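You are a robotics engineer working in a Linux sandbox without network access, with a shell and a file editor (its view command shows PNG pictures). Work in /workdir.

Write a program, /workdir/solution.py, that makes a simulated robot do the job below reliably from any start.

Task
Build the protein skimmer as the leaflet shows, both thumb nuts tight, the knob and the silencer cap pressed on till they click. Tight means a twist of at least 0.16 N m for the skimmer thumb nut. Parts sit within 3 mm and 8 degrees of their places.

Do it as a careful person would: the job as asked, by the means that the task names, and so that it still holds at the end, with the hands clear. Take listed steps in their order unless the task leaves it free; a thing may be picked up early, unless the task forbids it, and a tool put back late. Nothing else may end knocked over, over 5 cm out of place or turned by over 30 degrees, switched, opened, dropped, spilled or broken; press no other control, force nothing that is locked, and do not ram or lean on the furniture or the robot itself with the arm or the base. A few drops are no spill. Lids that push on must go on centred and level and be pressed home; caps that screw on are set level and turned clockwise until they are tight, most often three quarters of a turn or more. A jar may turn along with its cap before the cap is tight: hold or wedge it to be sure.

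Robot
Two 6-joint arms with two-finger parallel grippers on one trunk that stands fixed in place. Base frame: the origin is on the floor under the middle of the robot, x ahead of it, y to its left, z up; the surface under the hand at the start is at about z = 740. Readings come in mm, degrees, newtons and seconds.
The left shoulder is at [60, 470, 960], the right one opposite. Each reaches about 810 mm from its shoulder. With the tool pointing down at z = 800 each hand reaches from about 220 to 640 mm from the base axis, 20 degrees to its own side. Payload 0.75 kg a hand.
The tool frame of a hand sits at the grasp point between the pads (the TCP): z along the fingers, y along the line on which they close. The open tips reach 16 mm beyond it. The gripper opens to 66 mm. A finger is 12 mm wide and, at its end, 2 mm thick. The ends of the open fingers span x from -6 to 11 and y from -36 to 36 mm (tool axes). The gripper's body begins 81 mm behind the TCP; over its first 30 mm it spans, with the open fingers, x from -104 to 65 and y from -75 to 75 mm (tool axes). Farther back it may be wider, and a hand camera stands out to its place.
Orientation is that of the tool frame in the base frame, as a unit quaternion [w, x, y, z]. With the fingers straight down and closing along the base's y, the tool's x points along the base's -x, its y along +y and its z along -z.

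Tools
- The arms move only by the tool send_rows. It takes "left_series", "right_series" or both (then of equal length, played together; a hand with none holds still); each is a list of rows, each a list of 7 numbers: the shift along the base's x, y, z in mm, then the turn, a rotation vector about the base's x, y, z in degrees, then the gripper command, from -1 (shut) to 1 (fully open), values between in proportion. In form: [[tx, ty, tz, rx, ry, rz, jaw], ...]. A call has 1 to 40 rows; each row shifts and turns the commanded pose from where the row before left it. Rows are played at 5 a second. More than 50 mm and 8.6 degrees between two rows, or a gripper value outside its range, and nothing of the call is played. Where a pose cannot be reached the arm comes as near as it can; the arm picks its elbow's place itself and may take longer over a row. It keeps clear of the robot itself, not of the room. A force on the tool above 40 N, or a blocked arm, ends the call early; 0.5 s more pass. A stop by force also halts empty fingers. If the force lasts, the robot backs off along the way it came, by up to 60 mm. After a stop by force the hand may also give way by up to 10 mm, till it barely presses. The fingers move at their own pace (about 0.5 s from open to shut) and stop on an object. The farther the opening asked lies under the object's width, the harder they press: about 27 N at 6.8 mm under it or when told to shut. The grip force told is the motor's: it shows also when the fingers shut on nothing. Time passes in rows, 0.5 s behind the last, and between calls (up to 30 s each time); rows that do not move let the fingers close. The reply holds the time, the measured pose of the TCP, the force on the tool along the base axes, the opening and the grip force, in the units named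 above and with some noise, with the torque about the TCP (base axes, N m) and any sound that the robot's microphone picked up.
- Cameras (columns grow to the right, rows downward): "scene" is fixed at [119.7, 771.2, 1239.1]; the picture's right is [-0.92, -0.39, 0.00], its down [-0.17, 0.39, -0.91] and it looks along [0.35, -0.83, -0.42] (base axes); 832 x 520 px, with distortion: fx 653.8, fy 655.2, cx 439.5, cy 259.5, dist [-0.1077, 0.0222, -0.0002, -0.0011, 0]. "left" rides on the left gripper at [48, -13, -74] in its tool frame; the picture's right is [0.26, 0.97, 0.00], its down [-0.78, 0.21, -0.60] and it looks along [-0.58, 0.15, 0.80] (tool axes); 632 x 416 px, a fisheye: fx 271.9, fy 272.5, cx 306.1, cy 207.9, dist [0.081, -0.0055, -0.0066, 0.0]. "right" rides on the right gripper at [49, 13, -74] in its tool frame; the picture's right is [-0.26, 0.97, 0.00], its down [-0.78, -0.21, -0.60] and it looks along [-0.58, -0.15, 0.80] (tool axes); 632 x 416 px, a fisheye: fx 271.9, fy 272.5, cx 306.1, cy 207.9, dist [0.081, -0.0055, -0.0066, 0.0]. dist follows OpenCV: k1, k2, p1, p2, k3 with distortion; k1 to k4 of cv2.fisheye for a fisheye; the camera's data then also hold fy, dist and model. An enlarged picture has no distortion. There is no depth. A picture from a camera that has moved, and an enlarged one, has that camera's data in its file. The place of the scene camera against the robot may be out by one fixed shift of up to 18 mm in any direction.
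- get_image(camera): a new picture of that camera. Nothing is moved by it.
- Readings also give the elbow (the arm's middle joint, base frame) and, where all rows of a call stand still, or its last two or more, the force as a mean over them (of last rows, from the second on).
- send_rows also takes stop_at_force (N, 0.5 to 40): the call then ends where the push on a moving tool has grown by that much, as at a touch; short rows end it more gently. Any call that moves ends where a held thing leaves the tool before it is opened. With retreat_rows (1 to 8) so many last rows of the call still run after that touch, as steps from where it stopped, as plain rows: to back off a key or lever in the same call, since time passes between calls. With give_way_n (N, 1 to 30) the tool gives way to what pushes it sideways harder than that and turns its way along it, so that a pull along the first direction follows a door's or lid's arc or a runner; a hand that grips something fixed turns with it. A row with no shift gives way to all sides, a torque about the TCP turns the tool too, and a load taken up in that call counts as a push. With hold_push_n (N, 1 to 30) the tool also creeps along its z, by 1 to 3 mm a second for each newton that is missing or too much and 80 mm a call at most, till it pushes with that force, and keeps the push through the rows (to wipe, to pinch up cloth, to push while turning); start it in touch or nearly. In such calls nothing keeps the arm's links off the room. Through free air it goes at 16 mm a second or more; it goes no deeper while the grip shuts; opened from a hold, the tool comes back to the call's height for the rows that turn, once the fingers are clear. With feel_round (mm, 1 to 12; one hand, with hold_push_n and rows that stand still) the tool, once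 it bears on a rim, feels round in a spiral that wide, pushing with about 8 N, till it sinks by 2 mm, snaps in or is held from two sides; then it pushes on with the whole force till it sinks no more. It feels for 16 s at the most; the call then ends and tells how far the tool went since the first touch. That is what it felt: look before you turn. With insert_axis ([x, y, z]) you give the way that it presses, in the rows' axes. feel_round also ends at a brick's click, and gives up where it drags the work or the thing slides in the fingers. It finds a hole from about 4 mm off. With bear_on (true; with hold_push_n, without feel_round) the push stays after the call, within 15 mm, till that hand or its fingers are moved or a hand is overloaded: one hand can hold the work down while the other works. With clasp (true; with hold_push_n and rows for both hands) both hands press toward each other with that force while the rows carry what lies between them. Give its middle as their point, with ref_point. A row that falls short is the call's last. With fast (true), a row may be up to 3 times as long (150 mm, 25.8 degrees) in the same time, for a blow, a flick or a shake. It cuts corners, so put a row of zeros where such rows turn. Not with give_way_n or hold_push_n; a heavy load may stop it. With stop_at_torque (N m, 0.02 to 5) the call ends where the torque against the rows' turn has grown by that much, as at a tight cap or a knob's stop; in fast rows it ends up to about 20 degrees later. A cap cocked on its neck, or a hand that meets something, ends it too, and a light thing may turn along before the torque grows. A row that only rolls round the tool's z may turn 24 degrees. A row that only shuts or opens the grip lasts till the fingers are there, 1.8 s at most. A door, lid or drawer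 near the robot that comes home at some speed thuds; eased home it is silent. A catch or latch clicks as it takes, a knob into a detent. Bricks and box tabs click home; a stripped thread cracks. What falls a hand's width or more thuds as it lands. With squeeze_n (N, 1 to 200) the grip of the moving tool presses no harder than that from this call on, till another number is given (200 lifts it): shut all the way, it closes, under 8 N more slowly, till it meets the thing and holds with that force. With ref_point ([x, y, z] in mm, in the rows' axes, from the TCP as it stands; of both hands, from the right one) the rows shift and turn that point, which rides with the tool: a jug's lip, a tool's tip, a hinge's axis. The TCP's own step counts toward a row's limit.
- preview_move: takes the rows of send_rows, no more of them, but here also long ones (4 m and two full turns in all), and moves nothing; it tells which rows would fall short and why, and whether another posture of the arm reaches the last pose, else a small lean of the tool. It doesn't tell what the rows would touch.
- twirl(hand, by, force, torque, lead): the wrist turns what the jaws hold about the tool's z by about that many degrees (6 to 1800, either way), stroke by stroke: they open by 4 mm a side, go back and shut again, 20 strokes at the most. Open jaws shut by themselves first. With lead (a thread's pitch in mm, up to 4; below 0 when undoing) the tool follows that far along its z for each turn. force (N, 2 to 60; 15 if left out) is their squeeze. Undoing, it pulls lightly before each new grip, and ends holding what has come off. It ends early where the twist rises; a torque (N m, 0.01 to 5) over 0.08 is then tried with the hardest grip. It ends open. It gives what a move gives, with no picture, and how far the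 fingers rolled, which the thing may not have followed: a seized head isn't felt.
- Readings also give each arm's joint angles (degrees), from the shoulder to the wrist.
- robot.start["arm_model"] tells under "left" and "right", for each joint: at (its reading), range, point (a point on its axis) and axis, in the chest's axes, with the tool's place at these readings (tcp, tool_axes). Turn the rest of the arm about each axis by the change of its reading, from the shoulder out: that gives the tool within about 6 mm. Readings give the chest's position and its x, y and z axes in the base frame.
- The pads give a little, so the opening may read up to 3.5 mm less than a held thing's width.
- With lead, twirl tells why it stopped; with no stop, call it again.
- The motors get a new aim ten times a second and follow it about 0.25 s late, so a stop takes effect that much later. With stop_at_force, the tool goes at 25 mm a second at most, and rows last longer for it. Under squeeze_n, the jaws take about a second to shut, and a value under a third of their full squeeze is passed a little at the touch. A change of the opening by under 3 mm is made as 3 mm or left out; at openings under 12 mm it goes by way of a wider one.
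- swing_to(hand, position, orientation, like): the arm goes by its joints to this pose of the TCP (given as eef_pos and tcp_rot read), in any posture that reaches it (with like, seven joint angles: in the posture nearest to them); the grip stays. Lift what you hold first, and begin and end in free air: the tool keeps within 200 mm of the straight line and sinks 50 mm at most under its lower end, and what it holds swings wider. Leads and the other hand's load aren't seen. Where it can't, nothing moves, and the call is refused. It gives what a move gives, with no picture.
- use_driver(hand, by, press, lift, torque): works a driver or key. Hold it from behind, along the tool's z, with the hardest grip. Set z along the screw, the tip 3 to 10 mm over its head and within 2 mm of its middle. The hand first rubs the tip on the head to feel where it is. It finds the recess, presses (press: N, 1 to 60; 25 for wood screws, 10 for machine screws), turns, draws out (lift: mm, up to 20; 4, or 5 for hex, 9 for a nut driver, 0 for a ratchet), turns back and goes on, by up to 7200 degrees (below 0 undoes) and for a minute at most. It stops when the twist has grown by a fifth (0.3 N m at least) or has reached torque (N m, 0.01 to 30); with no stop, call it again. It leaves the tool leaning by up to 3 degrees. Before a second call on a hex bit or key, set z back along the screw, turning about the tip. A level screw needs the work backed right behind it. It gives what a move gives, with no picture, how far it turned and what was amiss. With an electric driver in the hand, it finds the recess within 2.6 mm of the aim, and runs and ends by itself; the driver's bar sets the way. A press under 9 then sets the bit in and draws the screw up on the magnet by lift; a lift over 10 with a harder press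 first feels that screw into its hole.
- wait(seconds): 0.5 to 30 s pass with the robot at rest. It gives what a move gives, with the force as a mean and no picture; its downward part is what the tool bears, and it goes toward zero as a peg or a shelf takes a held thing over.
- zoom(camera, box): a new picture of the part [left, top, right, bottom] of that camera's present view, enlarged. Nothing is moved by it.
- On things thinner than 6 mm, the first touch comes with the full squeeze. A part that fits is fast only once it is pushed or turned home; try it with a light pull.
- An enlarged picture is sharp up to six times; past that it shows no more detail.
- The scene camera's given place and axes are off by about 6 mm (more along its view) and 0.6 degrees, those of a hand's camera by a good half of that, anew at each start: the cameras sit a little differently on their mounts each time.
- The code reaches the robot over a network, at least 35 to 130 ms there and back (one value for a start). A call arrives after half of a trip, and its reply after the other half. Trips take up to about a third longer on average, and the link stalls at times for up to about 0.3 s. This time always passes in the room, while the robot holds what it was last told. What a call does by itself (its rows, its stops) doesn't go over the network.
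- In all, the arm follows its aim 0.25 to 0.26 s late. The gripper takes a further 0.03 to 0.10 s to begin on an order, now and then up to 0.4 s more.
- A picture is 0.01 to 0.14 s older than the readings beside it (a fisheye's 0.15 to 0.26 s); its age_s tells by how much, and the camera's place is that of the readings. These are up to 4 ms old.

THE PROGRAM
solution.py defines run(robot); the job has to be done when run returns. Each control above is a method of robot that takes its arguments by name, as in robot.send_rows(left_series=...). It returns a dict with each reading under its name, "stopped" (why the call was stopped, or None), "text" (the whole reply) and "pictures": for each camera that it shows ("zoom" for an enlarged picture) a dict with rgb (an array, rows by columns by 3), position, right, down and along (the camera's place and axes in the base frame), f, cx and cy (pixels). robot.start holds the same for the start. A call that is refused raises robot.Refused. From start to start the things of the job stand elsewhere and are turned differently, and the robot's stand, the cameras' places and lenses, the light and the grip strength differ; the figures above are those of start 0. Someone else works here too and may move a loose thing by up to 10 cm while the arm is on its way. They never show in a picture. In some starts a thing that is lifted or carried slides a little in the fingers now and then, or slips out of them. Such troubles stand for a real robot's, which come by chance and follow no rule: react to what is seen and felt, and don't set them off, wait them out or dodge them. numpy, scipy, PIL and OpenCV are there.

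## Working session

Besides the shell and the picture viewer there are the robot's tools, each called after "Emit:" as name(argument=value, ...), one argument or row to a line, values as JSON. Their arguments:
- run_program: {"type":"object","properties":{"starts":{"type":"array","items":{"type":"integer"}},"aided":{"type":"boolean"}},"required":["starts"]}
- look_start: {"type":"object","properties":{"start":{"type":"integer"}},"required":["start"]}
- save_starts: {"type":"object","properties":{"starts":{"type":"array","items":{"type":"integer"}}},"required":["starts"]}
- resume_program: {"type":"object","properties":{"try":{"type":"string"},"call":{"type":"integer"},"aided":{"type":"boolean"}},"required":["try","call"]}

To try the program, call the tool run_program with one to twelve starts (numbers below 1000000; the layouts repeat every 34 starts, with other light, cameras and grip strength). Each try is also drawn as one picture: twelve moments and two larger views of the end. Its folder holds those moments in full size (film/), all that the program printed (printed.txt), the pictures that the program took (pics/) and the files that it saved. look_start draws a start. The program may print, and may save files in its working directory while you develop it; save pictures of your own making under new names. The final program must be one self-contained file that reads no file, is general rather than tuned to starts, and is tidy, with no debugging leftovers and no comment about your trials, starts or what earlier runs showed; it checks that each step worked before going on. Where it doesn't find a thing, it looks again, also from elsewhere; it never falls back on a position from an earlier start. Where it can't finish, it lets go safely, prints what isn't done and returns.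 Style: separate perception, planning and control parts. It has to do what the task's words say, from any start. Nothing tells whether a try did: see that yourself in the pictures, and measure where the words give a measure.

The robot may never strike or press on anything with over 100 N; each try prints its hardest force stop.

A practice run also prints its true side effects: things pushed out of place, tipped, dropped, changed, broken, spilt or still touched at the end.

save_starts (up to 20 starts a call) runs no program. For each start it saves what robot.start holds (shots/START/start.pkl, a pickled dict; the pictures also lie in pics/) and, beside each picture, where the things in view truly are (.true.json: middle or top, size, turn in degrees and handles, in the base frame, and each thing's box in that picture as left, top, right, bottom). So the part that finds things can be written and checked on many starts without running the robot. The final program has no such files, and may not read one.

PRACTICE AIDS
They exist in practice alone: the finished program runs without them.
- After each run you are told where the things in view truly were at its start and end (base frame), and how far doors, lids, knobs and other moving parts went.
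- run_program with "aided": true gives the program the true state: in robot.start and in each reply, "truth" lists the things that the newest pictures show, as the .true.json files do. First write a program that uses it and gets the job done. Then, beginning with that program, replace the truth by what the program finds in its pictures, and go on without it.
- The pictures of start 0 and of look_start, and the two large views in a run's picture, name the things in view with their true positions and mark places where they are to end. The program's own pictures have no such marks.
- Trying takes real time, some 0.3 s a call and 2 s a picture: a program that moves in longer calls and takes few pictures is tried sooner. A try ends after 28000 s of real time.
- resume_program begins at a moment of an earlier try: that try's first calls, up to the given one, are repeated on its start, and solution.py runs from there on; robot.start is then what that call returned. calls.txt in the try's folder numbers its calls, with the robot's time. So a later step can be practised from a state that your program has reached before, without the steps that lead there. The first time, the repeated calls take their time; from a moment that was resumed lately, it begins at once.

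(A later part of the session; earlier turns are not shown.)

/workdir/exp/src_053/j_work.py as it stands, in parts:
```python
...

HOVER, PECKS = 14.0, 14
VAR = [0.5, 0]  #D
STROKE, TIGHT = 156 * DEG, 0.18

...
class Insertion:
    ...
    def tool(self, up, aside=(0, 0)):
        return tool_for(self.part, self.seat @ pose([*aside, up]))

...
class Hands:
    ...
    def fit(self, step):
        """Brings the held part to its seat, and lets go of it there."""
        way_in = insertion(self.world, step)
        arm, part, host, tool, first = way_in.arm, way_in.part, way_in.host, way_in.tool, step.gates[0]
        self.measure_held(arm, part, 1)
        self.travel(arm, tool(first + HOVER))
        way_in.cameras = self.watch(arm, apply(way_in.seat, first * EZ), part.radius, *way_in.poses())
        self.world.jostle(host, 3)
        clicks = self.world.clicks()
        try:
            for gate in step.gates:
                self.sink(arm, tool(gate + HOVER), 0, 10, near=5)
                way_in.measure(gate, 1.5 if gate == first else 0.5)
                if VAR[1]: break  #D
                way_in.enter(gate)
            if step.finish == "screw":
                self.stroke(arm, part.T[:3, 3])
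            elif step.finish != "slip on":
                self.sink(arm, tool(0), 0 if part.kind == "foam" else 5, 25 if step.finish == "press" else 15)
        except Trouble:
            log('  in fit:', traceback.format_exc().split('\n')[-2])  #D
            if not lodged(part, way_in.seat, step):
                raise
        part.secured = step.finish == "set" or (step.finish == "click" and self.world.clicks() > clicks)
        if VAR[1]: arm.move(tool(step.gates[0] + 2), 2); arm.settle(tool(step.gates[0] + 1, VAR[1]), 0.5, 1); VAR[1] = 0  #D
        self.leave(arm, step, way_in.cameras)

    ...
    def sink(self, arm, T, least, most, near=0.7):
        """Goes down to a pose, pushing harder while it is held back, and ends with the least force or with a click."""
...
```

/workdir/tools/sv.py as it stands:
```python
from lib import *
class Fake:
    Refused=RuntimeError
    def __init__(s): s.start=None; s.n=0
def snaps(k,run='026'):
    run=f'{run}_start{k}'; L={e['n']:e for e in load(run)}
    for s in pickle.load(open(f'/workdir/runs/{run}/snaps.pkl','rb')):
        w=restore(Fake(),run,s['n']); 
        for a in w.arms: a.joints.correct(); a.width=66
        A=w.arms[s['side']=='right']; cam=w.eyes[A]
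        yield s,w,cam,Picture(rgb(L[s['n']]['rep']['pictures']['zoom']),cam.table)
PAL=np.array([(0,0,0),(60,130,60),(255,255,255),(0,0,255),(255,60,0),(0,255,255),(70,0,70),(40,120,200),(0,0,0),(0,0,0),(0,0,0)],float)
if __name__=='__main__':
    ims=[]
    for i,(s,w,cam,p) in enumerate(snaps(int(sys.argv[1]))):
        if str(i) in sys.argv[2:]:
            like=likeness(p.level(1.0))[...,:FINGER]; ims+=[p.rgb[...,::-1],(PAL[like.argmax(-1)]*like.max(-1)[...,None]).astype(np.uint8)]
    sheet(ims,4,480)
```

```bash
cd /workdir; for r in runs/050_start149 runs/051_start166 runs/051_start170 runs/050_start153; do echo $r; grep -v -E "^[0-9]+ [0-9]+\| *(guess|fit )" $r/dbg.txt | awk '/pick silencer cap/{f=1} f{print} /PUSHED silencer cap/{f=0}' | grep -E "sink|measured|landed|pushed|FITTED|PUSHED|heard" | cut -c1-110 | tail -22; done; grep -n -A32 "def move" src/g_arm.py
```

```text
runs/050_start149
1004 1484|   measured [-0.16  0.18 30.59] tilt 1.2 F [-4.9 -9.5 -1.6]
1007 1488|   landed [-0.7  -0.1  18.47] [1.9 2.2 3.1]
1010 1490|   measured [-0.47 -0.16 17.74] tilt 0.2 F [0.9 1.9 3.6]
1012 1490|   measured [-0.42 -0.25 17.38] tilt 0.1 F [0.9 1.9 3.6]
1014 1494|   landed [ 0.23 -0.11  7.31] [3.8 5.1 3. ]
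1017 1495|   measured [ 0.06 -0.24  7.58] tilt 0.2 F [3.2 4.7 2. ]
1018 1498|   sink 0.0 [0.42 0.89 1.29] [ 8.4 13.7  4.8]
1019 1499|   sink 0.0 [-0.68 -0.07  1.31] [ 8.3 16.3  1.6]
1020 1500|   sink 5.0 [-0.3  -0.28  1.18] [-1.9 -3.3  7.6]
1021 1501|   sink 10.0 [-0.02 -0.69  1.27] [-3.8 -7.2  9.6]
1027 1506| FITTED silencer cap [-0.26 -0.27  1.4 ] tilt 0.4 False
1036 1523|   sink 0.0 [0.76 0.21 1.34] [ 1.6 -1.1  4.3]
1037 1524|   sink 0.0 [0.31 0.63 1.44] [1.  0.3 1.6]
1038 1526|   sink 5.0 [ 0.73 -0.08  1.25] [ 5.8 -5.8  9.6]
1039 1527|   sink 10.0 [0.24 0.25 1.06] [ 3.1 -0.9 13.3]
1040 1528|   sink 15.0 [ 0.12 -0.32  0.84] [-3.1  4.4 15.1]
1041 1529|   sink 20.0 [-0.95  1.95  1.07] [-0.4  2.  13.7]
1042 1531|    TEXT send_rows heard: snap
1042 1531|   sink 25.0 [ 0.5   0.57 -0.24] [-5.7  8.2 21.7]
1047 1535| PUSHED silencer cap [-0.05  0.04  0.41] tilt 0.3 True to 0.2
runs/051_start166
932 1391|   measured [-0.59 -0.99 36.87] tilt 0.3 F [10.  16.3  2.2]
935 1396|   landed [-0.75  0.34 22.77] [11.5 17.2  1.9]
936 1397|   pushed 1 [ 0.3  -0.01 18.75] [ -9.4 -14.2  -2.8]
939 1398|   measured [ 0.41 -0.09 18.55] tilt 0.6 F [ -9.4 -16.2  -4.5]
943 1401|   measured [ 0.74 -0.43 18.76] tilt 0.7 F [-3.3 -4.6 -3.1]
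946 1406|   landed [-1.03 -0.11  7.99] [5.  8.2 3.2]
949 1407|   measured [-0.74 -0.36  7.69] tilt 0.5 F [4.5 8.1 3. ]
950 1409|   sink 0.0 [ 2.08 -0.44  6.51] [-4.1 -7.4  2. ]
951 1411|   sink 5.0 [ 0.18 -0.87  1.5 ] [ 1.6 -0.2  4.9]
952 1412|   sink 5.0 [ 0.17 -0.33  1.52] [-1.  -0.7  6.2]
953 1413|   sink 10.0 [ 1.15 -0.82  1.34] [-4.7 -7.2 10.9]
959 1418| FITTED silencer cap [-0.73 -0.99  1.14] tilt 0.4 False
970 1437|   sink 0.0 [0.42 0.07 2.46] [  9.5 -11.9   1.7]
971 1438|   sink 5.0 [ 0.34 -0.45  1.6 ] [ 3.9 -5.1  9.3]
972 1440|   sink 10.0 [ 0.14 -0.28  1.72] [ 0.8 -1.  13.4]
973 1441|    TEXT send_rows heard: snap
973 1441|   sink 15.0 [0.05 0.51 0.38] [ 3.6 -4.9 19.6]
978 1444| PUSHED silencer cap [ 0.14 -0.29  0.59] tilt 0.2 True to 0.3
runs/051_start170
966 1459|   measured [ 0.16 -0.58 36.2 ] tilt 0.3 F [ 5.  -8.4 -0.3]
968 1463|   landed [ 0.21  1.28 18.83] [ 0.9 -1.2  3.1]
971 1464|   measured [-0.35  0.56 18.42] tilt 0.2 F [ 0.6 -0.9  2.2]
973 1464|   measured [-0.5   0.59 18.18] tilt 0.2 F [ 0.6 -0.9  2.2]
975 1468|   landed [-0.98  0.25  6.26] [-0.4 -1.5  3.2]
978 1469|   measured [-0.56  0.19  6.21] tilt 0.4 F [ 0.5 -2.   3.2]
979 1472|   sink 0.0 [ 0.39 -0.31  1.71] [ 1.1 -1.   4.3]
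980 1473|   sink 0.0 [ 0.57 -0.78  1.5 ] [ 2.4 -2.3  4.8]
981 1474|   sink 5.0 [-0.6   1.01  1.52] [ 4.9 -6.2  6.2]
982 1476|   sink 10.0 [-0.7   0.24  1.24] [-2.3  2.8 10.5]
988 1480| FITTED silencer cap [0.12 0.14 1.55] tilt 0.2 False
998 1497|   sink 0.0 [0.23 1.08 1.66] [ 5.   8.6 10. ]
999 1498|   sink 0.0 [-0.17  0.    1.73] [ 9.8 15.3  2.3]
1000 1500|   sink 5.0 [-0.38  0.34  1.3 ] [-4.5 -7.4  3.7]
1001 1501|   sink 10.0 [0.25 0.23 1.01] [-6.3 -7.8  9.9]
1002 1502|   sink 15.0 [-0.72 -1.38  0.96] [-1.  -2.4 10. ]
1003 1504|    TEXT send_rows heard: snap
1003 1504|   sink 20.0 [0.5  0.73 0.02] [-6.3 -8.1 18. ]
1008 1507| PUSHED silencer cap [0.1  0.13 0.24] tilt 0.3 True to 0.4
runs/050_start153
929 1380|   sink 0.0 [-0.18 -0.13  0.39] [1.  1.8 3.3]
934 1384| FITTED foam [ 0.12 -0.71  0.34] tilt 0.4 True
948 1403|   measured [ 0.18 -0.   34.59] tilt 0.1 F [ -9.3 -10.6  -2.7]
950 1406|   landed [ 0.01  0.73 20.21] [0.8 1.8 3.6]
953 1407|   measured [ 0.04  0.44 19.81] tilt 0.1 F [0.6 1.1 3.8]
955 1407|   measured [ 0.01  0.31 19.43] tilt 0.0 F [0.6 1.1 3.8]
957 1412|   landed [-0.35 -0.34  7.25] [-0.8 -0.4  2.9]
960 1413|   measured [-0.52 -0.01  7.25] tilt 0.2 F [-1.5 -0.5  2.6]
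961 1415|   sink 0.0 [0.29 0.88 2.59] [0.5 2.4 4.6]
962 1416|   sink 0.0 [-0.19  0.43  1.62] [10.6 11.8 -0.2]
963 1418|   sink 5.0 [-0.68 -0.19  1.54] [3.6 4.2 3.7]
964 1419|   sink 10.0 [0.13 0.32 1.43] [-7.2 -6.5  9.5]
965 1420|   sink 15.0 [-1.24 -1.12  1.35] [ 5.3  6.9 13.1]
971 1426| FITTED silencer cap [-0.42 -0.27  1.53] tilt 0.3 False
981 1436|   sink 0.0 [0.48 0.78 1.32] [1.2 2.  6.3]
982 1438|   sink 0.0 [0.5  0.8  1.34] [10.5 11.4  0.8]
983 1439|   sink 5.0 [-0.4  -0.51  1.11] [9.5 9.4 4.5]
984 1440|   sink 10.0 [0.3  0.38 0.95] [-6.7 -6.5  8.8]
985 1441|   sink 15.0 [-0.57 -0.81  1.02] [ 3.4  4.  10.3]
986 1442|    TEXT send_rows heard: snap
986 1442|   sink 20.0 [ 0.19  0.57 -0.07] [-6.1 -7.  18.4]
991 1446| PUSHED silencer cap [-0.08  0.02  0.33] tilt 0.2 True to 0.1
152:    def move(self, T, step=15.0, **options):
153-        self.follow(self.straight(self.T, T, step), **options)
154-
155-    def settle(self, T, level=0.5, height=1.0, tries=9):
156-        """Corrects the tool's place until the readings put it at a pose."""
157-        for count in range(tries):
158-            miss = twist_between(self.T, T)
159-            if max(norm(miss[:2]) / level, abs(miss[2]) / height) < 1 + 0.12 * count:
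160-                return
161-            if count == 1 and norm(miss[:3]) > 2.5:
162-                self.anchor()
163-                log('  anchored', miss / U6)  #D
164-            self.move(T)
165-            if count > 1 and min(norm(miss[:3]), norm(twist_between(self.T, T)[:3])) > 5:
166-                self.relax()
167-                raise Trouble(f"the {self.side} hand met something")
168-            error = np.clip(self.angles - self.solve(T, limits=False), -DEG, DEG)
169-            self.extra_sag = 0.95 * self.extra_sag + (0.2 + 0.25 * np.abs(error) / DEG) * error
170-
171-    def grip(self, opening, **options):
172-        """Opens or shuts the fingers while the arm stays; a soft part that gives way may end the first calls early."""
173-        self.opening = opening
174-        for _ in range(3):
175-            with contextlib.suppress(Stopped):
176-                return self.send([self.last_aim], **options)
177-        return self.send([self.last_aim], **options)
178-
179-    def squeeze(self, force):
180-        """Shuts the fingers with at most some force."""
181-        self.grip(0, **({} if force == self.most_squeeze else {"squeeze_n": force}))
182-        self.most_squeeze = force
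183-
184-    def relax(self):
```

```bash
cd /workdir; python3 - <<'E'
import sys; sys.path.insert(0,'tools'); from ed import sub
sub('src/j_work.py', '''            elif step.finish != "slip on":
                self.sink(arm, tool(0), 0 if part.kind == "foam" else 5, 25 if step.finish == "press" else 15)
''','''            elif step.finish == "click":
                self.sink(arm, tool(FREE_DROP), 0, 10, near=1.3)
            elif step.finish != "slip on":
                self.sink(arm, tool(0), 0 if part.kind == "foam" else 5, 25 if step.finish == "press" else 15)
''')
sub('src/j_work.py', '''HOVER, PECKS = 14.0, 14
''','''HOVER, PECKS = 14.0, 14
FREE_DROP = 3.0  # a snap part is let go this far over its seat, so that it centres itself before its catch takes
''')
E
sh tools/final.sh; wc solution.py; awk 'length>130' solution.py | wc -l; python3 -m pyflakes solution.py 2>&1 | head; grep -n "log(\|checkpoint\|VAR\|traceback\|pickle\|open(" solution.py | head; sed -n 1,60p solution.py
```

```text
  2752  16281 135843 solution.py
0
python3.13: No module named pyflakes
536:    return np.log(colours + 1.0) @ np.array([[-0.5, 0.4], [1.0, 0.0], [-0.5, -0.4]])
580:    r, g, b = np.moveaxis(np.log(colours + 0.03), -1, 0)
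1171:        like, (r, g, b) = likeness(image), np.moveaxis(np.log(image + 0.03), -1, 0)
"""Builds the protein skimmer as its leaflet shows, with two soft arms and the cameras on their hands.

The parts are found by fitting their outlines to pictures, and one estimate holds their poses together with the errors of
the arms. Each part is taken, measured over its seat, felt in, pressed or screwed home, and measured again.
"""
import contextlib
import functools
import itertools
import math
from typing import NamedTuple

import cv2
import numpy as np
from scipy.spatial import ConvexHull, cKDTree

# ======================================================================
# Geometry and kinematics
# ======================================================================

EX, _, EZ = np.eye(3)
DEG = math.pi / 180


def unit(v):
    v = np.asarray(v, float)
    return v / np.maximum(np.linalg.norm(v, axis=-1, keepdims=True), 1e-12)


def norm(v):
    return float(np.linalg.norm(v))


def rot(vector):
    """Rotation matrix of a rotation vector in radians."""
    return cv2.Rodrigues(np.asarray(vector, float).reshape(3, 1))[0]


def rotvec(matrix):
    skew = np.array([matrix[2, 1] - matrix[1, 2], matrix[0, 2] - matrix[2, 0], matrix[1, 0] - matrix[0, 1]]) / 2
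    sine, cosine = norm(skew), (np.trace(matrix) - 1) / 2
    if cosine < -0.9:
        return cv2.Rodrigues(np.ascontiguousarray(matrix))[0].ravel()
    return skew if sine < 1e-9 else skew * (math.atan2(sine, cosine) / sine)


def rot_y(a):
    c, s = math.cos(a), math.sin(a)
    return np.array([[c, 0, s], [0, 1, 0], [-s, 0, c]])


def rot_z(a):
    c, s = math.cos(a), math.sin(a)
    return np.array([[c, -s, 0], [s, c, 0], [0, 0, 1]])


def pose(position=(0, 0, 0), rotation=None):
    T = np.eye(4)
    T[:3, 3] = position
    if rotation is not None:
        T[:3, :3] = rotation
```

```bash
cd /workdir; cat src/f_find.py; diff <(cat exp/final_052.py) solution.py | grep -c '^[<>]'
```

```text
# ======================================================================
# Perception: finding things anywhere on the table
# ======================================================================

YAWS = np.radians(np.arange(0, 360, 6))
GLASS_RIM = FINGER + 1


class View:
    """A picture that is kept, with its camera's pose and the part of it that the fingers leave free."""

    def __init__(self, camera, picture):
        self.picture, self.back = picture, inv(camera.frame.T)
        self.fingers = (fingers(camera.arm.width), self.back @ camera.arm.T, True)
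        self.free = np.pad(np.ones(picture.size[::-1] - 6, np.uint8), 3)
        self.free = self.without(apply(camera.arm.T, blade.corners) for blade in self.fingers[0][::3])

    def without(self, bodies):
        """The free pixels that none of some bodies covers; each is given by points of the room."""
        free = self.free.copy()
        for points in bodies:
            seen = apply(self.back, points)
            if seen[:, 2].min() > 5:
                hull = cv2.convexHull(self.picture.project(seen).astype(np.int32))
                cv2.polylines(cv2.fillConvexPoly(free, hull, 0), [hull], True, 0, 7)
        return free

    def evidence(self):
        """For each material, how much each pixel looks like a thing made of it.

        Glass shows as a bluish haze, and its rim as a thin line that is bluer still."""
        image = self.picture.level(1.0)
        like, (r, g, b) = likeness(image), np.moveaxis(np.log(image + 0.03), -1, 0)
        lit = ramp(image.min(-1), 0.25, 0.4)
        lines = cv2.morphologyEx(b - (r + g) / 2, cv2.MORPH_TOPHAT, np.ones((21, 21)))
        evidence = np.dstack([(like + 1 - like[..., TABLE, None]) / 2, ramp(lines, 0.015, 0.07) * lit])
        evidence[..., GLASS] = ramp(b - r, -0.07, 0.03) * ramp(b - r, 0.3, 0.2) * lit
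        evidence[..., TABLE], evidence[..., ANY] = like[..., TABLE], np.maximum(1 - like[..., TABLE], evidence[..., GLASS])
        return (255 * evidence).astype(np.uint8)

    def plain(self):
        """The pixels outside all wide patches that are not table: there, the leaflet's print could pass for a part."""
        width = self.picture.size.max() // 6
        cores = cv2.blur(np.pad(self.evidence[..., TABLE], width, "edge"), (width, width)) < 0.15 * 255
        return 1 - cv2.dilate(cores.astype(np.uint8), np.ones((width, width)))[width:-width, width:-width]


class Find(NamedTuple):
    """A pose that a thing may have, how well its outline suits the views there, and how much the chart speaks for it."""
    T: np.ndarray
    spread: np.ndarray
    quality: float
    credit: float


class Chart:
    """Views laid over one another as a map from above."""

    CELL = 1.5
    CORNER, CELLS = np.array([150.0, -720.0]), (480, 960)

    def __init__(self, world, views):
        self.world, self.views = world, views

    def layer(self, material, height, known=()):
        """The mean evidence for a material at a height over the table, leaving out what known things cover."""
        plane = np.array([[self.CELL, 0, self.CORNER[0]], [0, self.CELL, self.CORNER[1]], [0, 0, TABLE_Z + height], [0, 0, 1]])
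        total, count = np.zeros((2, *self.CELLS[::-1]), np.float32)
        bodies = [apply(thing.T, solid.surface(10.0)) for thing in known for solid in thing.solids]
        for view in self.views:
            f, (cx, cy) = view.picture.f, view.picture.centre
            onto = np.array([[f, 0, cx], [0, f, cy], [0, 0, 1]]) @ view.back[:3] @ plane
            free = view.without(bodies).astype(np.float32) * (view.plain if material == ANY else 1)
            for sums, image in ((total, view.evidence[..., material] * free / 255), (count, free)):
                sums += cv2.warpPerspective(image, onto, self.CELLS, flags=cv2.INTER_LINEAR | cv2.WARP_INVERSE_MAP)
        return total / np.maximum(count, 1)

    def table(self):
        """As much of the table top as has been seen."""
        green = cv2.erode((self.layer(TABLE, 0) > 0.7).astype(np.uint8), np.ones((5, 5)))
        largest = max(cv2.findContours(green, cv2.RETR_EXTERNAL, cv2.CHAIN_APPROX_SIMPLE)[0], key=cv2.contourArea)
        return table_top(cv2.approxPolyDP(cv2.convexHull(largest), 3, True)[:, 0] * self.CELL + self.CORNER)

    def guesses(self, thing, most=4):
        """Poses, clear of all that is located, at which the chart looks most like a standing thing seen from above."""
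        body = thing.solids[0]
        height = body.a[body.a[:, 0] > 0.9 * body.radius, 1].max() if thing.round else body.high[2]
        known = [other for other in self.world.located() if other.kind not in RIDERS or body.material in (WOOD, GLASS)]
        cells = self.cells(np.linalg.norm(thing.corners[:, :2], axis=1).max()) + (height - 1) * EZ
        footprints = ((resting(thing.kind, 0, yaw=yaw), body.distance(cells @ rot_z(yaw)))
                      for yaw in ([0] if thing.round else YAWS))
        if body.material == GLASS:
            haze = np.mean([self.layer(GLASS, level, known) for level in np.linspace(0, height, 4)], axis=0)
            return self.matches(haze * (1 + self.layer(GLASS_RIM, height, known)), footprints, 60)[:most]
        return self.matches(self.layer(body.material, height, known), footprints, 60)[:most]

    def fallen_guesses(self, thing, tilt):
        """Poses at which a fallen part would best account for a patch that is neither table nor a known thing."""
        rest = resting(thing.kind, tilt)
        points = apply(rest, cloud(thing.kind))
        shadow = Block(ANY, [(x, y, z) for x, y in cv2.approxPolyDP(cv2.convexHull(np.float32(points[:, :2])), 0.5, True)[:, 0]
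                             for z in (-50, 50)])
        cells, yaws = self.cells(np.linalg.norm(points[:, :2], axis=1).max()), YAWS if tilt < 180 else [0]
        footprints = ((resting(thing.kind, tilt, yaw=yaw), shadow.distance(cells @ rot_z(yaw))) for yaw in yaws)
        layer = self.layer(ANY, points[:, 2].mean() - TABLE_Z, self.world.located())
        guesses = self.matches(layer, footprints, 27)[:12]
        return [(match, T) for match, T in guesses if match > 0.75 * guesses[0][0]]

    def cells(self, radius):
        """The middles of the cells of a square that reaches well round a circle."""
        half = int(radius / self.CELL) + 8
        return lattice([0], *[np.arange(-half, half + 1) * self.CELL] * 2)[:, ::-1]

    def matches(self, layer, footprints, least_turn):
        """Distinct poses at which footprints stand out in a layer, the best first.

        A footprint is a pose over the chart's origin, and each cell's distance from the outline."""
        peaks, distinct = [], []
        for T, gap in footprints:
            gap = gap.reshape(math.isqrt(len(gap)), -1)
            inside, around = gap < 0, (gap > 1.5) & (gap < 9)
            match = cv2.filter2D(layer, -1, inside / inside.sum() - around / around.sum())
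            for _ in range(4):
                _, value, _, cell = cv2.minMaxLoc(match)
                peaks.append((value, shifted(T, [*np.multiply(cell, self.CELL) + self.CORNER, 0])))
                cv2.circle(match, cell, 20, -1, -1)
        apart = spreads(30, 30, least_turn, least_turn)
        for value, T in sorted(peaks, key=lambda peak: -peak[0]):
            if value > 0.15 and all(norm(twist_between(T, other) / apart) > 1 for _, other in distinct):
                distinct.append((value, T))
        return distinct

    def test(self, solids, T, spread):
        """Fits a shape in the views that show it best; gives how well it suits them, and its mean pose."""
        shown = []
        for view in self.views:
            pixels = view.picture.project(apply(view.back @ T, surface(solids, 12.0)))
            free = view.free[tuple(pixels[view.picture.contains(pixels)].astype(int).T[::-1])]
            shown.append(free.sum() / len(pixels) + 0.01 * view.picture.f / norm((view.back @ T)[:3, 3]))
        qualities, twists = [], []
        for k in np.argsort(shown)[::-1][:3]:
            if shown[k] > max(0.5, max(shown) - 0.25):
                view = self.views[k]
                axes = both_parts(view.back[:3, :3])
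                others = [(thing.solids, view.back @ thing.T, True) for thing in self.world.located()
                          if norm((thing.T - T)[:2, 3]) < 200]
                fit = Fit(view.picture, solids, view.back @ T, axes * spread ** 2 @ axes.T,
                          [(self.world.table, view.back, True), view.fingers, *others]).run()
                qualities.append(fit.quality * (fit.count > 20) + 1e-6)
                twists.append(twist_between(T, inv(view.back) @ fit.T))
        if not qualities:
            return 0.0, T
        return np.mean(qualities), nudged(T, np.average(twists, 0, np.square(qualities)) * (spread > spreads(0, 1, 1, 0)))

    def rests(self, thing):
        """Poses in which a thing may rest, on the table or on what stands there, each with its spread and its credit."""
        trust = 0.6 if thing.glassy else 0.3
        for tilt in thing.tilts:
            for match, T in self.fallen_guesses(thing, tilt) if tilt else self.guesses(thing):
                if self.world.inland(T[None, :3, 3])[0] > -15:
                    spread = thing.standing_spread(3, T) * ([1.3, 1.3, 1, 1, 1, 3.5] if tilt else 1)
                    yield T, spread, trust * match - 0.1 * (tilt > 0)
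                if thing.round and not (tilt or thing.glassy) and self.world.thing_under(T[:3, 3], thing.radius - 3):
                    for height in (8, 16):
                        yield raised(T, height), spreads(3, 2.5, 50 / thing.height, 0), trust * match

    def find(self, thing):
        """Locates a thing that rests on the table or on another thing; which way up it is, only its outline tells."""
        riders = {self.world.things[name]: at for name, at in RIDERS.get(thing.kind, {}).items()}
        solids = thing.solids + [Lathe(solid.material, solid.a + [0, at[2]], at) for rider, at in riders.items()
                                 for solid in rider.solids]
        least, estimate, finds = 0.53 if thing.solids[0].material == GLASS else 0.62, self.world.estimate, []
        for T, spread, credit in self.rests(thing):
            quality, T = self.test(solids, T, np.maximum(spread, spreads(2.5, 1, 0.2, 0)))
            log('  guess', thing.name, '%.2f+%.2f' % (quality, credit), T[:3, 3], '%.0f' % (yaw_of(T) / DEG), 'tilt %.0f to %.0f' % (tilt_of(T) / DEG, math.atan2(T[1, 2], T[0, 2]) / DEG))  #D
            if quality > max(0.3, least - credit):
                finds.append(Find(T, spread, quality, credit))
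        if finds:
            spot = max(finds, key=lambda find: find.quality + find.credit).T[:2, 3]
            there = [find for find in finds if norm(find.T[:2, 3] - spot) < 10]
            best = max(there, key=lambda find: find.quality + 0.2 * find.credit)
            estimate.put(thing.frame, None, best.T, best.spread)
            thing.located = True
            for rider, at in riders.items():
                estimate.put(rider.frame, thing.frame, pose(at), spreads(1.5, 0.2, 0.5, 0))
                rider.located = True
61
```

```bash
cd /workdir; python3 -c "import solution; print('ok')"; cp solution.py exp/final_057.py; rm -rf exp/src_057; cp -r src exp/src_057; df -h /workdir | tail -1; free -m | head -2; pgrep -fa python | head
```

```text
ok
/dev/vda        252G   22G   60G  27% /
               total        used        free      shared  buff/cache   available
Mem:            3984         460        3399          13         418        3523
```

Emit:
run_program(
  starts=[139,160,161,162,163,164,165,168],
)

```text
start 139: the program ran to its end; ended at 1611 s after 1177 calls; force stops 0; side effects: none; picture: runs/057_start139/film.png
truly, at the start (base frame, mm): skimmer base middle [405.0, 3.0, 812.0], turned -170.0 degrees; large seal middle [278.0, 281.0, 759.0], turned -80.0 degrees; skimmer pump middle [330.0, -128.0, 768.0], turned -18.0 degrees; bubble plate middle [416.0, 174.0, 746.0], turned 84.0 degrees; body tube middle [558.0, 72.0, 795.0], turned 22.0 degrees; cone plate middle [585.0, 306.0, 765.0], turned 169.0 degrees; outlet pipe middle [556.0, -178.0, 823.0], turned -96.0 degrees; air pipe middle [550.0, -228.0, 820.0], turned -96.0 degrees; air silencer middle [461.0, -208.0, 758.0], turned 146.0 degrees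; silencer foam middle [487.0, -105.0, 756.0], turned 20.0 degrees; neck tube middle [632.0, -297.0, 772.0], turned -82.0 degrees; small seal middle [292.0, 203.0, 759.0], turned -80.0 degrees; collection cup middle [392.0, -288.0, 770.0], turned -70.0 degrees; cup lid middle [301.0, -297.0, 753.0], turned -97.0 degrees; skimmer thumb nut middle [474.0, 114.0, 748.0], turned 1.0 degrees; skimmer thumb nut middle [408.0, -136.0, 748.0], turned -145.0 degrees
truly, at the end (base frame, mm): skimmer base middle [292.0, -4.0, 812.0], turned 89.0 degrees; large seal middle [302.0, -4.0, 754.0], turned -49.0 degrees; skimmer pump middle [303.0, -4.0, 780.0], turned -19.0 degrees; bubble plate middle [303.0, -5.0, 798.0], turned 59.0 degrees; body tube middle [303.0, -4.0, 812.0], turned -4.0 degrees; cone plate middle [290.0, -5.0, 892.0], turned 89.0 degrees; outlet pipe middle [257.0, 42.0, 827.0], turned -61.0 degrees; air pipe middle [256.0, -50.0, 825.0], turned -1.0 degrees; air silencer middle [255.0, -51.0, 903.0], turned 175.0 degrees; neck tube middle [303.0, -5.0, 935.0], turned -31.0 degrees; small seal middle [302.0, -4.0, 920.0], turned -33.0 degrees; collection cup middle [303.0, -6.0, 952.0], turned -36.0 degrees; cup lid middle [303.0, -6.0, 989.0], turned -167.0 degrees; skimmer thumb nut middle [303.0, 62.0, 884.0], turned 4.0 degrees; skimmer thumb nut middle [301.0, -70.0, 884.0], turned 177.0 degrees; level knob middle [257.0, 42.0, 899.0], turned -6.0 degrees
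the cone plate is not where it was; looking again
The skimmer is built.

start 160: the program ran to its end; ended at 1659 s after 1178 calls; force stops 0; side effects: none; picture: runs/057_start160/film.png
truly, at the start (base frame, mm): skimmer base middle [463.0, -44.0, 812.0], turned -92.0 degrees; large seal middle [373.0, 222.0, 759.0], turned -83.0 degrees; skimmer pump middle [585.0, -41.0, 768.0], turned -95.0 degrees; bubble plate middle [607.0, 122.0, 746.0], turned -85.0 degrees; body tube middle [389.0, 388.0, 795.0], turned -92.0 degrees; cone plate middle [545.0, 256.0, 765.0], turned 139.0 degrees; outlet pipe middle [674.0, -107.0, 823.0], turned -88.0 degrees; air pipe middle [676.0, -157.0, 820.0], turned -88.0 degrees; air silencer middle [464.0, -410.0, 758.0], turned 67.0 degrees; silencer foam middle [381.0, -193.0, 756.0], turned -54.0 degrees; neck tube middle [605.0, -155.0, 772.0], turned -106.0 degrees; small seal middle [382.0, 143.0, 759.0], turned -83.0 degrees; collection cup middle [549.0, -397.0, 770.0], turned -63.0 degrees; cup lid middle [523.0, -283.0, 753.0], turned -106.0 degrees; skimmer thumb nut middle [364.0, -101.0, 748.0], turned -127.0 degrees; skimmer thumb nut middle [371.0, -257.0, 748.0], turned 2.0 degrees
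truly, at the end (base frame, mm): skimmer base middle [373.0, 0.0, 812.0], turned -89.0 degrees; large seal middle [363.0, 1.0, 754.0], turned -49.0 degrees; skimmer pump middle [363.0, 1.0, 780.0], turned -135.0 degrees; bubble plate middle [364.0, 1.0, 798.0], turned -124.0 degrees; body tube middle [363.0, 1.0, 812.0], turned -138.0 degrees; cone plate middle [377.0, 1.0, 892.0], turned -89.0 degrees; outlet pipe middle [410.0, -46.0, 827.0], turned 13.0 degrees; air pipe middle [409.0, 46.0, 824.0], turned -67.0 degrees; air silencer middle [409.0, 46.0, 903.0], turned 55.0 degrees; silencer foam middle [410.0, 46.0, 917.0], turned -100.0 degrees; neck tube middle [364.0, 1.0, 935.0], turned -75.0 degrees; small seal middle [363.0, 1.0, 920.0], turned -56.0 degrees; collection cup middle [363.0, 1.0, 952.0], turned -43.0 degrees; cup lid middle [363.0, 1.0, 989.0], turned -71.0 degrees; skimmer thumb nut middle [363.0, 66.0, 884.0], turned 172.0 degrees; skimmer thumb nut middle [364.0, -66.0, 884.0], turned -48.0 degrees
the first nut is not where it was; looking again
The skimmer is built.

start 161: the program ran to its end; ended at 1773 s after 1183 calls; force stops 0; side effects: none; picture: runs/057_start161/film.png
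truly, at the start (base frame, mm): skimmer base middle [465.0, 28.0, 812.0], turned 5.0 degrees; large seal middle [324.0, 280.0, 759.0], turned -100.0 degrees; skimmer pump middle [424.0, 162.0, 768.0], turned 6.0 degrees; bubble plate middle [497.0, 399.0, 746.0], turned -23.0 degrees; body tube middle [443.0, 251.0, 795.0], turned 40.0 degrees; cone plate middle [575.0, 251.0, 765.0], turned -90.0 degrees; outlet pipe middle [585.0, -150.0, 823.0], turned -83.0 degrees; air pipe middle [591.0, -200.0, 820.0], turned -83.0 degrees; air silencer middle [385.0, -336.0, 758.0], turned 102.0 degrees; silencer foam middle [644.0, 110.0, 756.0], turned 101.0 degrees; neck tube middle [681.0, -236.0, 772.0], turned 149.0 degrees; small seal middle [309.0, 201.0, 759.0], turned -100.0 degrees; collection cup middle [409.0, -171.0, 770.0], turned -25.0 degrees; cup lid middle [416.0, -425.0, 753.0], turned -135.0 degrees; skimmer thumb nut middle [592.0, 52.0, 748.0], turned -149.0 degrees; skimmer thumb nut middle [636.0, -47.0, 748.0], turned -89.0 degrees
truly, at the end (base frame, mm): skimmer base middle [321.0, -2.0, 812.0], turned 89.0 degrees; large seal middle [331.0, -2.0, 754.0], turned -103.0 degrees; skimmer pump middle [332.0, -3.0, 780.0], turned 6.0 degrees; bubble plate middle [332.0, -3.0, 798.0], turned -74.0 degrees; body tube middle [331.0, -2.0, 812.0], turned -36.0 degrees; cone plate middle [319.0, -2.0, 892.0], turned 89.0 degrees; outlet pipe middle [287.0, 45.0, 827.0], turned -53.0 degrees; air pipe middle [285.0, -47.0, 824.0], turned -21.0 degrees; air silencer middle [284.0, -47.0, 903.0], turned 146.0 degrees; silencer foam middle [284.0, -47.0, 917.0], turned 82.0 degrees; neck tube middle [331.0, -2.0, 935.0], turned -172.0 degrees; small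 seal middle [331.0, -2.0, 920.0], turned 153.0 degrees; collection cup middle [331.0, -2.0, 952.0], turned -21.0 degrees; cup lid middle [331.0, -2.0, 989.0], turned -11.0 degrees; skimmer thumb nut middle [333.0, 64.0, 884.0], turned 135.0 degrees; skimmer thumb nut middle [330.0, -68.0, 884.0], turned 10.0 degrees
The skimmer is built.

start 162: the program ran to its end; ended at 2102 s after 1651 calls; force stops 0; side effects: none; picture: runs/057_start162/film.png
truly, at the start (base frame, mm): skimmer base middle [557.0, -24.0, 812.0], turned 81.0 degrees; large seal middle [361.0, 221.0, 759.0], turned -91.0 degrees; skimmer pump middle [467.0, 128.0, 768.0], turned -22.0 degrees; bubble plate middle [451.0, 242.0, 746.0], turned -27.0 degrees; body tube middle [479.0, 421.0, 795.0], turned -108.0 degrees; cone plate middle [616.0, 204.0, 765.0], turned -103.0 degrees; outlet pipe middle [660.0, -169.0, 823.0], turned -89.0 degrees; air pipe middle [661.0, -219.0, 820.0], turned -89.0 degrees; air silencer middle [417.0, -374.0, 758.0], turned 172.0 degrees; silencer foam middle [364.0, -176.0, 756.0], turned 179.0 degrees; neck tube middle [429.0, -428.0, 772.0], turned 107.0 degrees; small seal middle [360.0, 141.0, 759.0], turned -91.0 degrees; collection cup middle [509.0, -324.0, 770.0], turned -81.0 degrees; cup lid middle [450.0, -200.0, 753.0], turned -43.0 degrees; skimmer thumb nut middle [571.0, -228.0, 748.0], turned 162.0 degrees; skimmer thumb nut middle [374.0, -121.0, 748.0], turned 7.0 degrees
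truly, at the end (base frame, mm): skimmer base middle [362.0, 1.0, 812.0], turned 90.0 degrees; large seal middle [372.0, 2.0, 754.0], turned -48.0 degrees; skimmer pump middle [373.0, 2.0, 780.0], turned -53.0 degrees; bubble plate middle [373.0, 1.0, 798.0], turned -47.0 degrees; body tube middle [372.0, 2.0, 812.0], turned -158.0 degrees; cone plate middle [359.0, 0.0, 892.0], turned 90.0 degrees; outlet pipe middle [326.0, 47.0, 827.0], turned -64.0 degrees; air pipe middle [326.0, -45.0, 825.0], turned -67.0 degrees; air silencer middle [326.0, -46.0, 903.0], turned 169.0 degrees; silencer foam middle [325.0, -46.0, 917.0], turned -123.0 degrees; neck tube middle [371.0, 0.0, 935.0], turned 88.0 degrees; small seal middle [371.0, 0.0, 920.0], turned 91.0 degrees; collection cup middle [371.0, 0.0, 952.0], turned -48.0 degrees; cup lid middle [371.0, 0.0, 989.0], turned 5.0 degrees; skimmer thumb nut middle [372.0, -65.0, 884.0], turned -163.0 degrees; skimmer thumb nut middle [372.0, 67.0, 884.0], turned 135.0 degrees
the knob is not where it was; looking again
the fingers met something at the second nut; looking again
the small seal does not go in; looking again
the small seal does not go in; looking again
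The skimmer is built.

start 163: the program ran to its end; ended at 196 s after 146 calls; force stops 0; side effects: none; picture: runs/057_start163/film.png
truly, at the start (base frame, mm): skimmer base middle [488.0, -125.0, 812.0], turned -83.0 degrees; large seal middle [397.0, 146.0, 759.0], turned -107.0 degrees; skimmer pump middle [360.0, -208.0, 768.0], turned -65.0 degrees; bubble plate middle [655.0, -222.0, 746.0], turned -68.0 degrees; body tube middle [549.0, 299.0, 795.0], turned -166.0 degrees; cone plate middle [611.0, 127.0, 765.0], turned 34.0 degrees; outlet pipe middle [658.0, -333.0, 823.0], turned -101.0 degrees; air pipe middle [649.0, -382.0, 820.0], turned -101.0 degrees; air silencer middle [374.0, -286.0, 758.0], turned 117.0 degrees; silencer foam middle [504.0, 1.0, 756.0], turned -161.0 degrees; neck tube middle [560.0, -522.0, 772.0], turned -171.0 degrees; small seal middle [375.0, 69.0, 759.0], turned -107.0 degrees; collection cup middle [364.0, -410.0, 770.0], turned 114.0 degrees; cup lid middle [455.0, -284.0, 753.0], turned -87.0 degrees; skimmer thumb nut middle [352.0, -30.0, 748.0], turned 34.0 degrees; skimmer thumb nut middle [530.0, -268.0, 748.0], turned -36.0 degrees
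truly, at the end (base frame, mm): skimmer base middle [488.0, -125.0, 812.0], turned -83.0 degrees; large seal middle [397.0, 146.0, 759.0], turned -107.0 degrees; skimmer pump middle [360.0, -208.0, 768.0], turned -65.0 degrees; bubble plate middle [655.0, -222.0, 746.0], turned -68.0 degrees; body tube middle [549.0, 299.0, 795.0], turned -166.0 degrees; cone plate middle [611.0, 127.0, 765.0], turned 34.0 degrees; outlet pipe middle [658.0, -333.0, 823.0], turned -101.0 degrees; air pipe middle [649.0, -382.0, 820.0], turned -101.0 degrees; air silencer middle [374.0, -286.0, 758.0], turned 117.0 degrees; silencer foam middle [504.0, 1.0, 756.0], turned -161.0 degrees; neck tube middle [560.0, -522.0, 772.0], turned -171.0 degrees; small seal middle [375.0, 69.0, 759.0], turned -107.0 degrees; collection cup middle [364.0, -410.0, 770.0], turned 114.0 degrees; cup lid middle [455.0, -284.0, 753.0], turned -87.0 degrees; skimmer thumb nut middle [352.0, -30.0, 748.0], turned 34.0 degrees; skimmer thumb nut middle [530.0, -268.0, 748.0], turned -36.0 degrees
Giving up: not found: second nut
Not done: large seal, pump, bubble plate, body tube, cone plate, first nut, second nut, air pipe, outlet pipe, silencer, knob, foam, silencer cap, neck tube, small seal, collection cup, cup lid

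start 164: the program ran to its end; ended at 1797 s after 1254 calls; force stops 0; side effects: none; picture: runs/057_start164/film.png
truly, at the start (base frame, mm): skimmer base middle [460.0, 20.0, 812.0], turned -90.0 degrees; large seal middle [316.0, 265.0, 759.0], turned -85.0 degrees; skimmer pump middle [639.0, 19.0, 768.0], turned -178.0 degrees; bubble plate middle [359.0, 379.0, 746.0], turned 114.0 degrees; body tube middle [534.0, 396.0, 795.0], turned 98.0 degrees; cone plate middle [468.0, 240.0, 765.0], turned 112.0 degrees; outlet pipe middle [587.0, -170.0, 823.0], turned -100.0 degrees; air pipe middle [579.0, -219.0, 820.0], turned -100.0 degrees; air silencer middle [569.0, 45.0, 758.0], turned -153.0 degrees; silencer foam middle [373.0, -117.0, 756.0], turned 145.0 degrees; neck tube middle [322.0, -270.0, 772.0], turned 124.0 degrees; small seal middle [323.0, 185.0, 759.0], turned -85.0 degrees; collection cup middle [402.0, -351.0, 770.0], turned -89.0 degrees; cup lid middle [299.0, -159.0, 753.0], turned -91.0 degrees; skimmer thumb nut middle [343.0, 89.0, 748.0], turned 157.0 degrees; skimmer thumb nut middle [493.0, -201.0, 748.0], turned 24.0 degrees
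truly, at the end (base frame, mm): skimmer base middle [327.0, 24.0, 812.0], turned -92.0 degrees; large seal middle [317.0, 24.0, 754.0], turned -50.0 degrees; skimmer pump middle [317.0, 24.0, 780.0], turned -127.0 degrees; bubble plate middle [317.0, 24.0, 798.0], turned 72.0 degrees; body tube middle [318.0, 24.0, 812.0], turned 46.0 degrees; cone plate middle [330.0, 24.0, 892.0], turned -92.0 degrees; outlet pipe middle [362.0, -23.0, 827.0], turned -73.0 degrees; air pipe middle [364.0, 69.0, 825.0], turned -55.0 degrees; air silencer middle [364.0, 70.0, 903.0], turned -163.0 degrees; silencer foam middle [364.0, 71.0, 917.0], turned 64.0 degrees; neck tube middle [317.0, 24.0, 935.0], turned -159.0 degrees; small seal middle [317.0, 25.0, 920.0], turned -81.0 degrees; collection cup middle [317.0, 24.0, 952.0], turned 11.0 degrees; cup lid middle [317.0, 23.0, 989.0], turned -27.0 degrees; skimmer thumb nut middle [319.0, 90.0, 884.0], turned 153.0 degrees; skimmer thumb nut middle [315.0, -42.0, 884.0], turned -85.0 degrees
The skimmer is built.

start 165: the program ran to its end; ended at 1712 s after 1248 calls; force stops 1, the hardest at 41 N; side effects: none; picture: runs/057_start165/film.png
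truly, at the start (base frame, mm): skimmer base middle [440.0, 41.0, 812.0], turned -102.0 degrees; large seal middle [323.0, 320.0, 759.0], turned -87.0 degrees; skimmer pump middle [582.0, -31.0, 768.0], turned 95.0 degrees; bubble plate middle [594.0, 160.0, 746.0], turned 73.0 degrees; body tube middle [569.0, 473.0, 795.0], turned 77.0 degrees; cone plate middle [579.0, 341.0, 765.0], turned 20.0 degrees; outlet pipe middle [580.0, -147.0, 823.0], turned -90.0 degrees; air pipe middle [580.0, -197.0, 820.0], turned -90.0 degrees; air silencer middle [495.0, -208.0, 758.0], turned 49.0 degrees; silencer foam middle [320.0, 42.0, 756.0], turned 104.0 degrees; neck tube middle [344.0, -125.0, 772.0], turned 154.0 degrees; small seal middle [328.0, 240.0, 759.0], turned -87.0 degrees; collection cup middle [332.0, -378.0, 770.0], turned -65.0 degrees; cup lid middle [374.0, -239.0, 753.0], turned -94.0 degrees; skimmer thumb nut middle [412.0, -137.0, 748.0], turned -138.0 degrees; skimmer thumb nut middle [493.0, 231.0, 748.0], turned -111.0 degrees
truly, at the end (base frame, mm): skimmer base middle [325.0, 22.0, 812.0], turned -90.0 degrees; large seal middle [315.0, 22.0, 754.0], turned -50.0 degrees; skimmer pump middle [315.0, 22.0, 780.0], turned 68.0 degrees; bubble plate middle [316.0, 23.0, 798.0], turned 42.0 degrees; body tube middle [315.0, 22.0, 812.0], turned 16.0 degrees; cone plate middle [328.0, 22.0, 892.0], turned -90.0 degrees; outlet pipe middle [360.0, -24.0, 827.0], turned -60.0 degrees; air pipe middle [361.0, 67.0, 825.0], turned -49.0 degrees; air silencer middle [361.0, 67.0, 903.0], turned 113.0 degrees; silencer foam middle [361.0, 67.0, 917.0], turned 118.0 degrees; neck tube middle [315.0, 21.0, 935.0], turned 145.0 degrees; small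 seal middle [315.0, 22.0, 920.0], turned -144.0 degrees; collection cup middle [316.0, 20.0, 952.0], turned 53.0 degrees; cup lid middle [315.0, 21.0, 989.0], turned -7.0 degrees; skimmer thumb nut middle [314.0, -44.0, 884.0], turned -142.0 degrees; skimmer thumb nut middle [315.0, 88.0, 884.0], turned -111.0 degrees
The skimmer is built.

start 168: the program ran to its end; ended at 1738 s after 1285 calls; force stops 1, the hardest at 40 N; side effects: none; picture: runs/057_start168/film.png
truly, at the start (base frame, mm): skimmer base middle [481.0, -16.0, 812.0], turned -90.0 degrees; large seal middle [370.0, 280.0, 759.0], turned -79.0 degrees; skimmer pump middle [652.0, 58.0, 768.0], turned -67.0 degrees; bubble plate middle [500.0, 425.0, 746.0], turned -156.0 degrees; body tube middle [591.0, 434.0, 795.0], turned 114.0 degrees; cone plate middle [501.0, 206.0, 765.0], turned -89.0 degrees; outlet pipe middle [603.0, -61.0, 823.0], turned -84.0 degrees; air pipe middle [608.0, -111.0, 820.0], turned -84.0 degrees; air silencer middle [433.0, -419.0, 758.0], turned -161.0 degrees; silencer foam middle [360.0, -53.0, 756.0], turned 105.0 degrees; neck tube middle [551.0, -309.0, 772.0], turned 71.0 degrees; small seal middle [385.0, 202.0, 759.0], turned -79.0 degrees; collection cup middle [661.0, -386.0, 770.0], turned -68.0 degrees; cup lid middle [393.0, -264.0, 753.0], turned 69.0 degrees; skimmer thumb nut middle [378.0, -113.0, 748.0], turned -23.0 degrees; skimmer thumb nut middle [343.0, 57.0, 748.0], turned 75.0 degrees
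truly, at the end (base frame, mm): skimmer base middle [371.0, -4.0, 812.0], turned -90.0 degrees; large seal middle [360.0, -3.0, 754.0], turned -46.0 degrees; skimmer pump middle [361.0, -5.0, 780.0], turned -21.0 degrees; bubble plate middle [361.0, -5.0, 798.0], turned 144.0 degrees; body tube middle [360.0, -4.0, 812.0], turned 65.0 degrees; cone plate middle [374.0, -4.0, 892.0], turned -90.0 degrees; outlet pipe middle [407.0, -50.0, 827.0], turned 3.0 degrees; air pipe middle [407.0, 42.0, 825.0], turned -69.0 degrees; air silencer middle [406.0, 42.0, 903.0], turned -41.0 degrees; silencer foam middle [405.0, 42.0, 917.0], turned 56.0 degrees; neck tube middle [361.0, -5.0, 935.0], turned 105.0 degrees; small seal middle [360.0, -4.0, 920.0], turned -150.0 degrees; collection cup middle [360.0, -5.0, 952.0], turned -17.0 degrees; cup lid middle [360.0, -5.0, 989.0], turned 30.0 degrees; skimmer thumb nut middle [361.0, -70.0, 884.0], turned -101.0 degrees; skimmer thumb nut middle [361.0, 62.0, 884.0], turned 26.0 degrees
The skimmer is built.
```

```bash
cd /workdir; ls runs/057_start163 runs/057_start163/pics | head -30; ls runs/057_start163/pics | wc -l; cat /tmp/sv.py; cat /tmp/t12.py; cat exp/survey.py
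```

```text
runs/057_start163:
calls.txt
film
film.png
pics
printed.txt
solution.py

runs/057_start163/pics:
000_left.json
000_left.png
000_right.json
000_right.png
000_scene.json
000_scene.png
006_zoom.json
006_zoom.png
009_zoom.json
009_zoom.png
013_zoom.json
013_zoom.png
017_zoom.json
017_zoom.png
021_zoom.json
021_zoom.png
025_zoom.json
025_zoom.png
029_zoom.json
029_zoom.png
033_zoom.json
96
import sys; sys.path.insert(0,'/workdir/tools')
from lib import *
import io
os.chdir('/tmp'); DBG['f']=io.StringIO()
class R:
    Refused=RuntimeError
def get(run):
    d=pickle.load(open(f'/tmp/sv/{run}.pkl','rb')); r=R(); r.start=d['start']; w=World(r); w.table=table_top(d['table'])
    for n,T in d['things'].items():
        t=w.things[n]; t.located=True; w.estimate.put(t.frame,None,T,spreads(1,.1,.02,0))
    views=[]
    for v in d['V']:
        x=View.__new__(View); x.picture=Picture(rgb(v['data']),v['table']); x.back=v['back']; x.fingers=(fingers(v['width']),v['fingers'],True)
        s=x.picture.size; x.free=np.unpackbits(v['free'])[:s[0]*s[1]].reshape(s[::-1]); views.append(x)
    return w,views
RUNS=sorted(f[:-4] for f in os.listdir('/tmp/sv'))
from sv import *
TR=pickle.load(open('/tmp/tr.pkl','rb'))
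for f in sorted(glob.glob('/tmp/fv/*.pkl'))[int(sys.argv[1])::2]:
    name=f[:-4].split('_')[-1]
    w,V=get('../fv/'+os.path.basename(f)[:-4]); t=w.things[name]; t.tilts=(0,*FALLEN_TILTS.get(t.kind,()))
    Chart(w,V[:1]).find(t); print(os.path.basename(f)[9:-4],t.located,'%.0f;'%(tilt_of(t.T)/DEG),end=' ',flush=True)
print()
for run in RUNS[int(sys.argv[1])::2]:
    w,V=get(run); old={n:t.T.copy() for n,t in w.things.items() if t.located}
    for n,p in TR[run].items(): old[n]=pose([*p,740])
    for n,t in w.things.items(): t.located=n=='base'
    for n in FINDING_ORDER:
        t=w.things[n]
        if not t.located: Chart(w,V).find(t)
    for n,t in w.things.items():
        d=min(norm((t.T-old[m])[:3,3]) for m in ([n] if 'nut' not in n else ['first nut','second nut']))
        if not t.located or d>3 or abs(wrap(yaw_of(t.T)-yaw_of(old[n])))>.05: print(run,n,t.located,t.T[:3,3],old[n][:3,3],flush=True)
print('done')
def main(r):
    import resource
    w=World(r); J=Job(w)
    try:
        J.scout.calibrate(); J.scout.survey(); checkpoint(w,'surveyed'); log('TABLE',w.table[0].corners[::2,:2].round().tolist())
        log('ALL DONE', resource.getrusage(resource.RUSAGE_SELF).ru_maxrss//1024,'MB')
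    except Trouble as t: log('GAVE UP',t)
```

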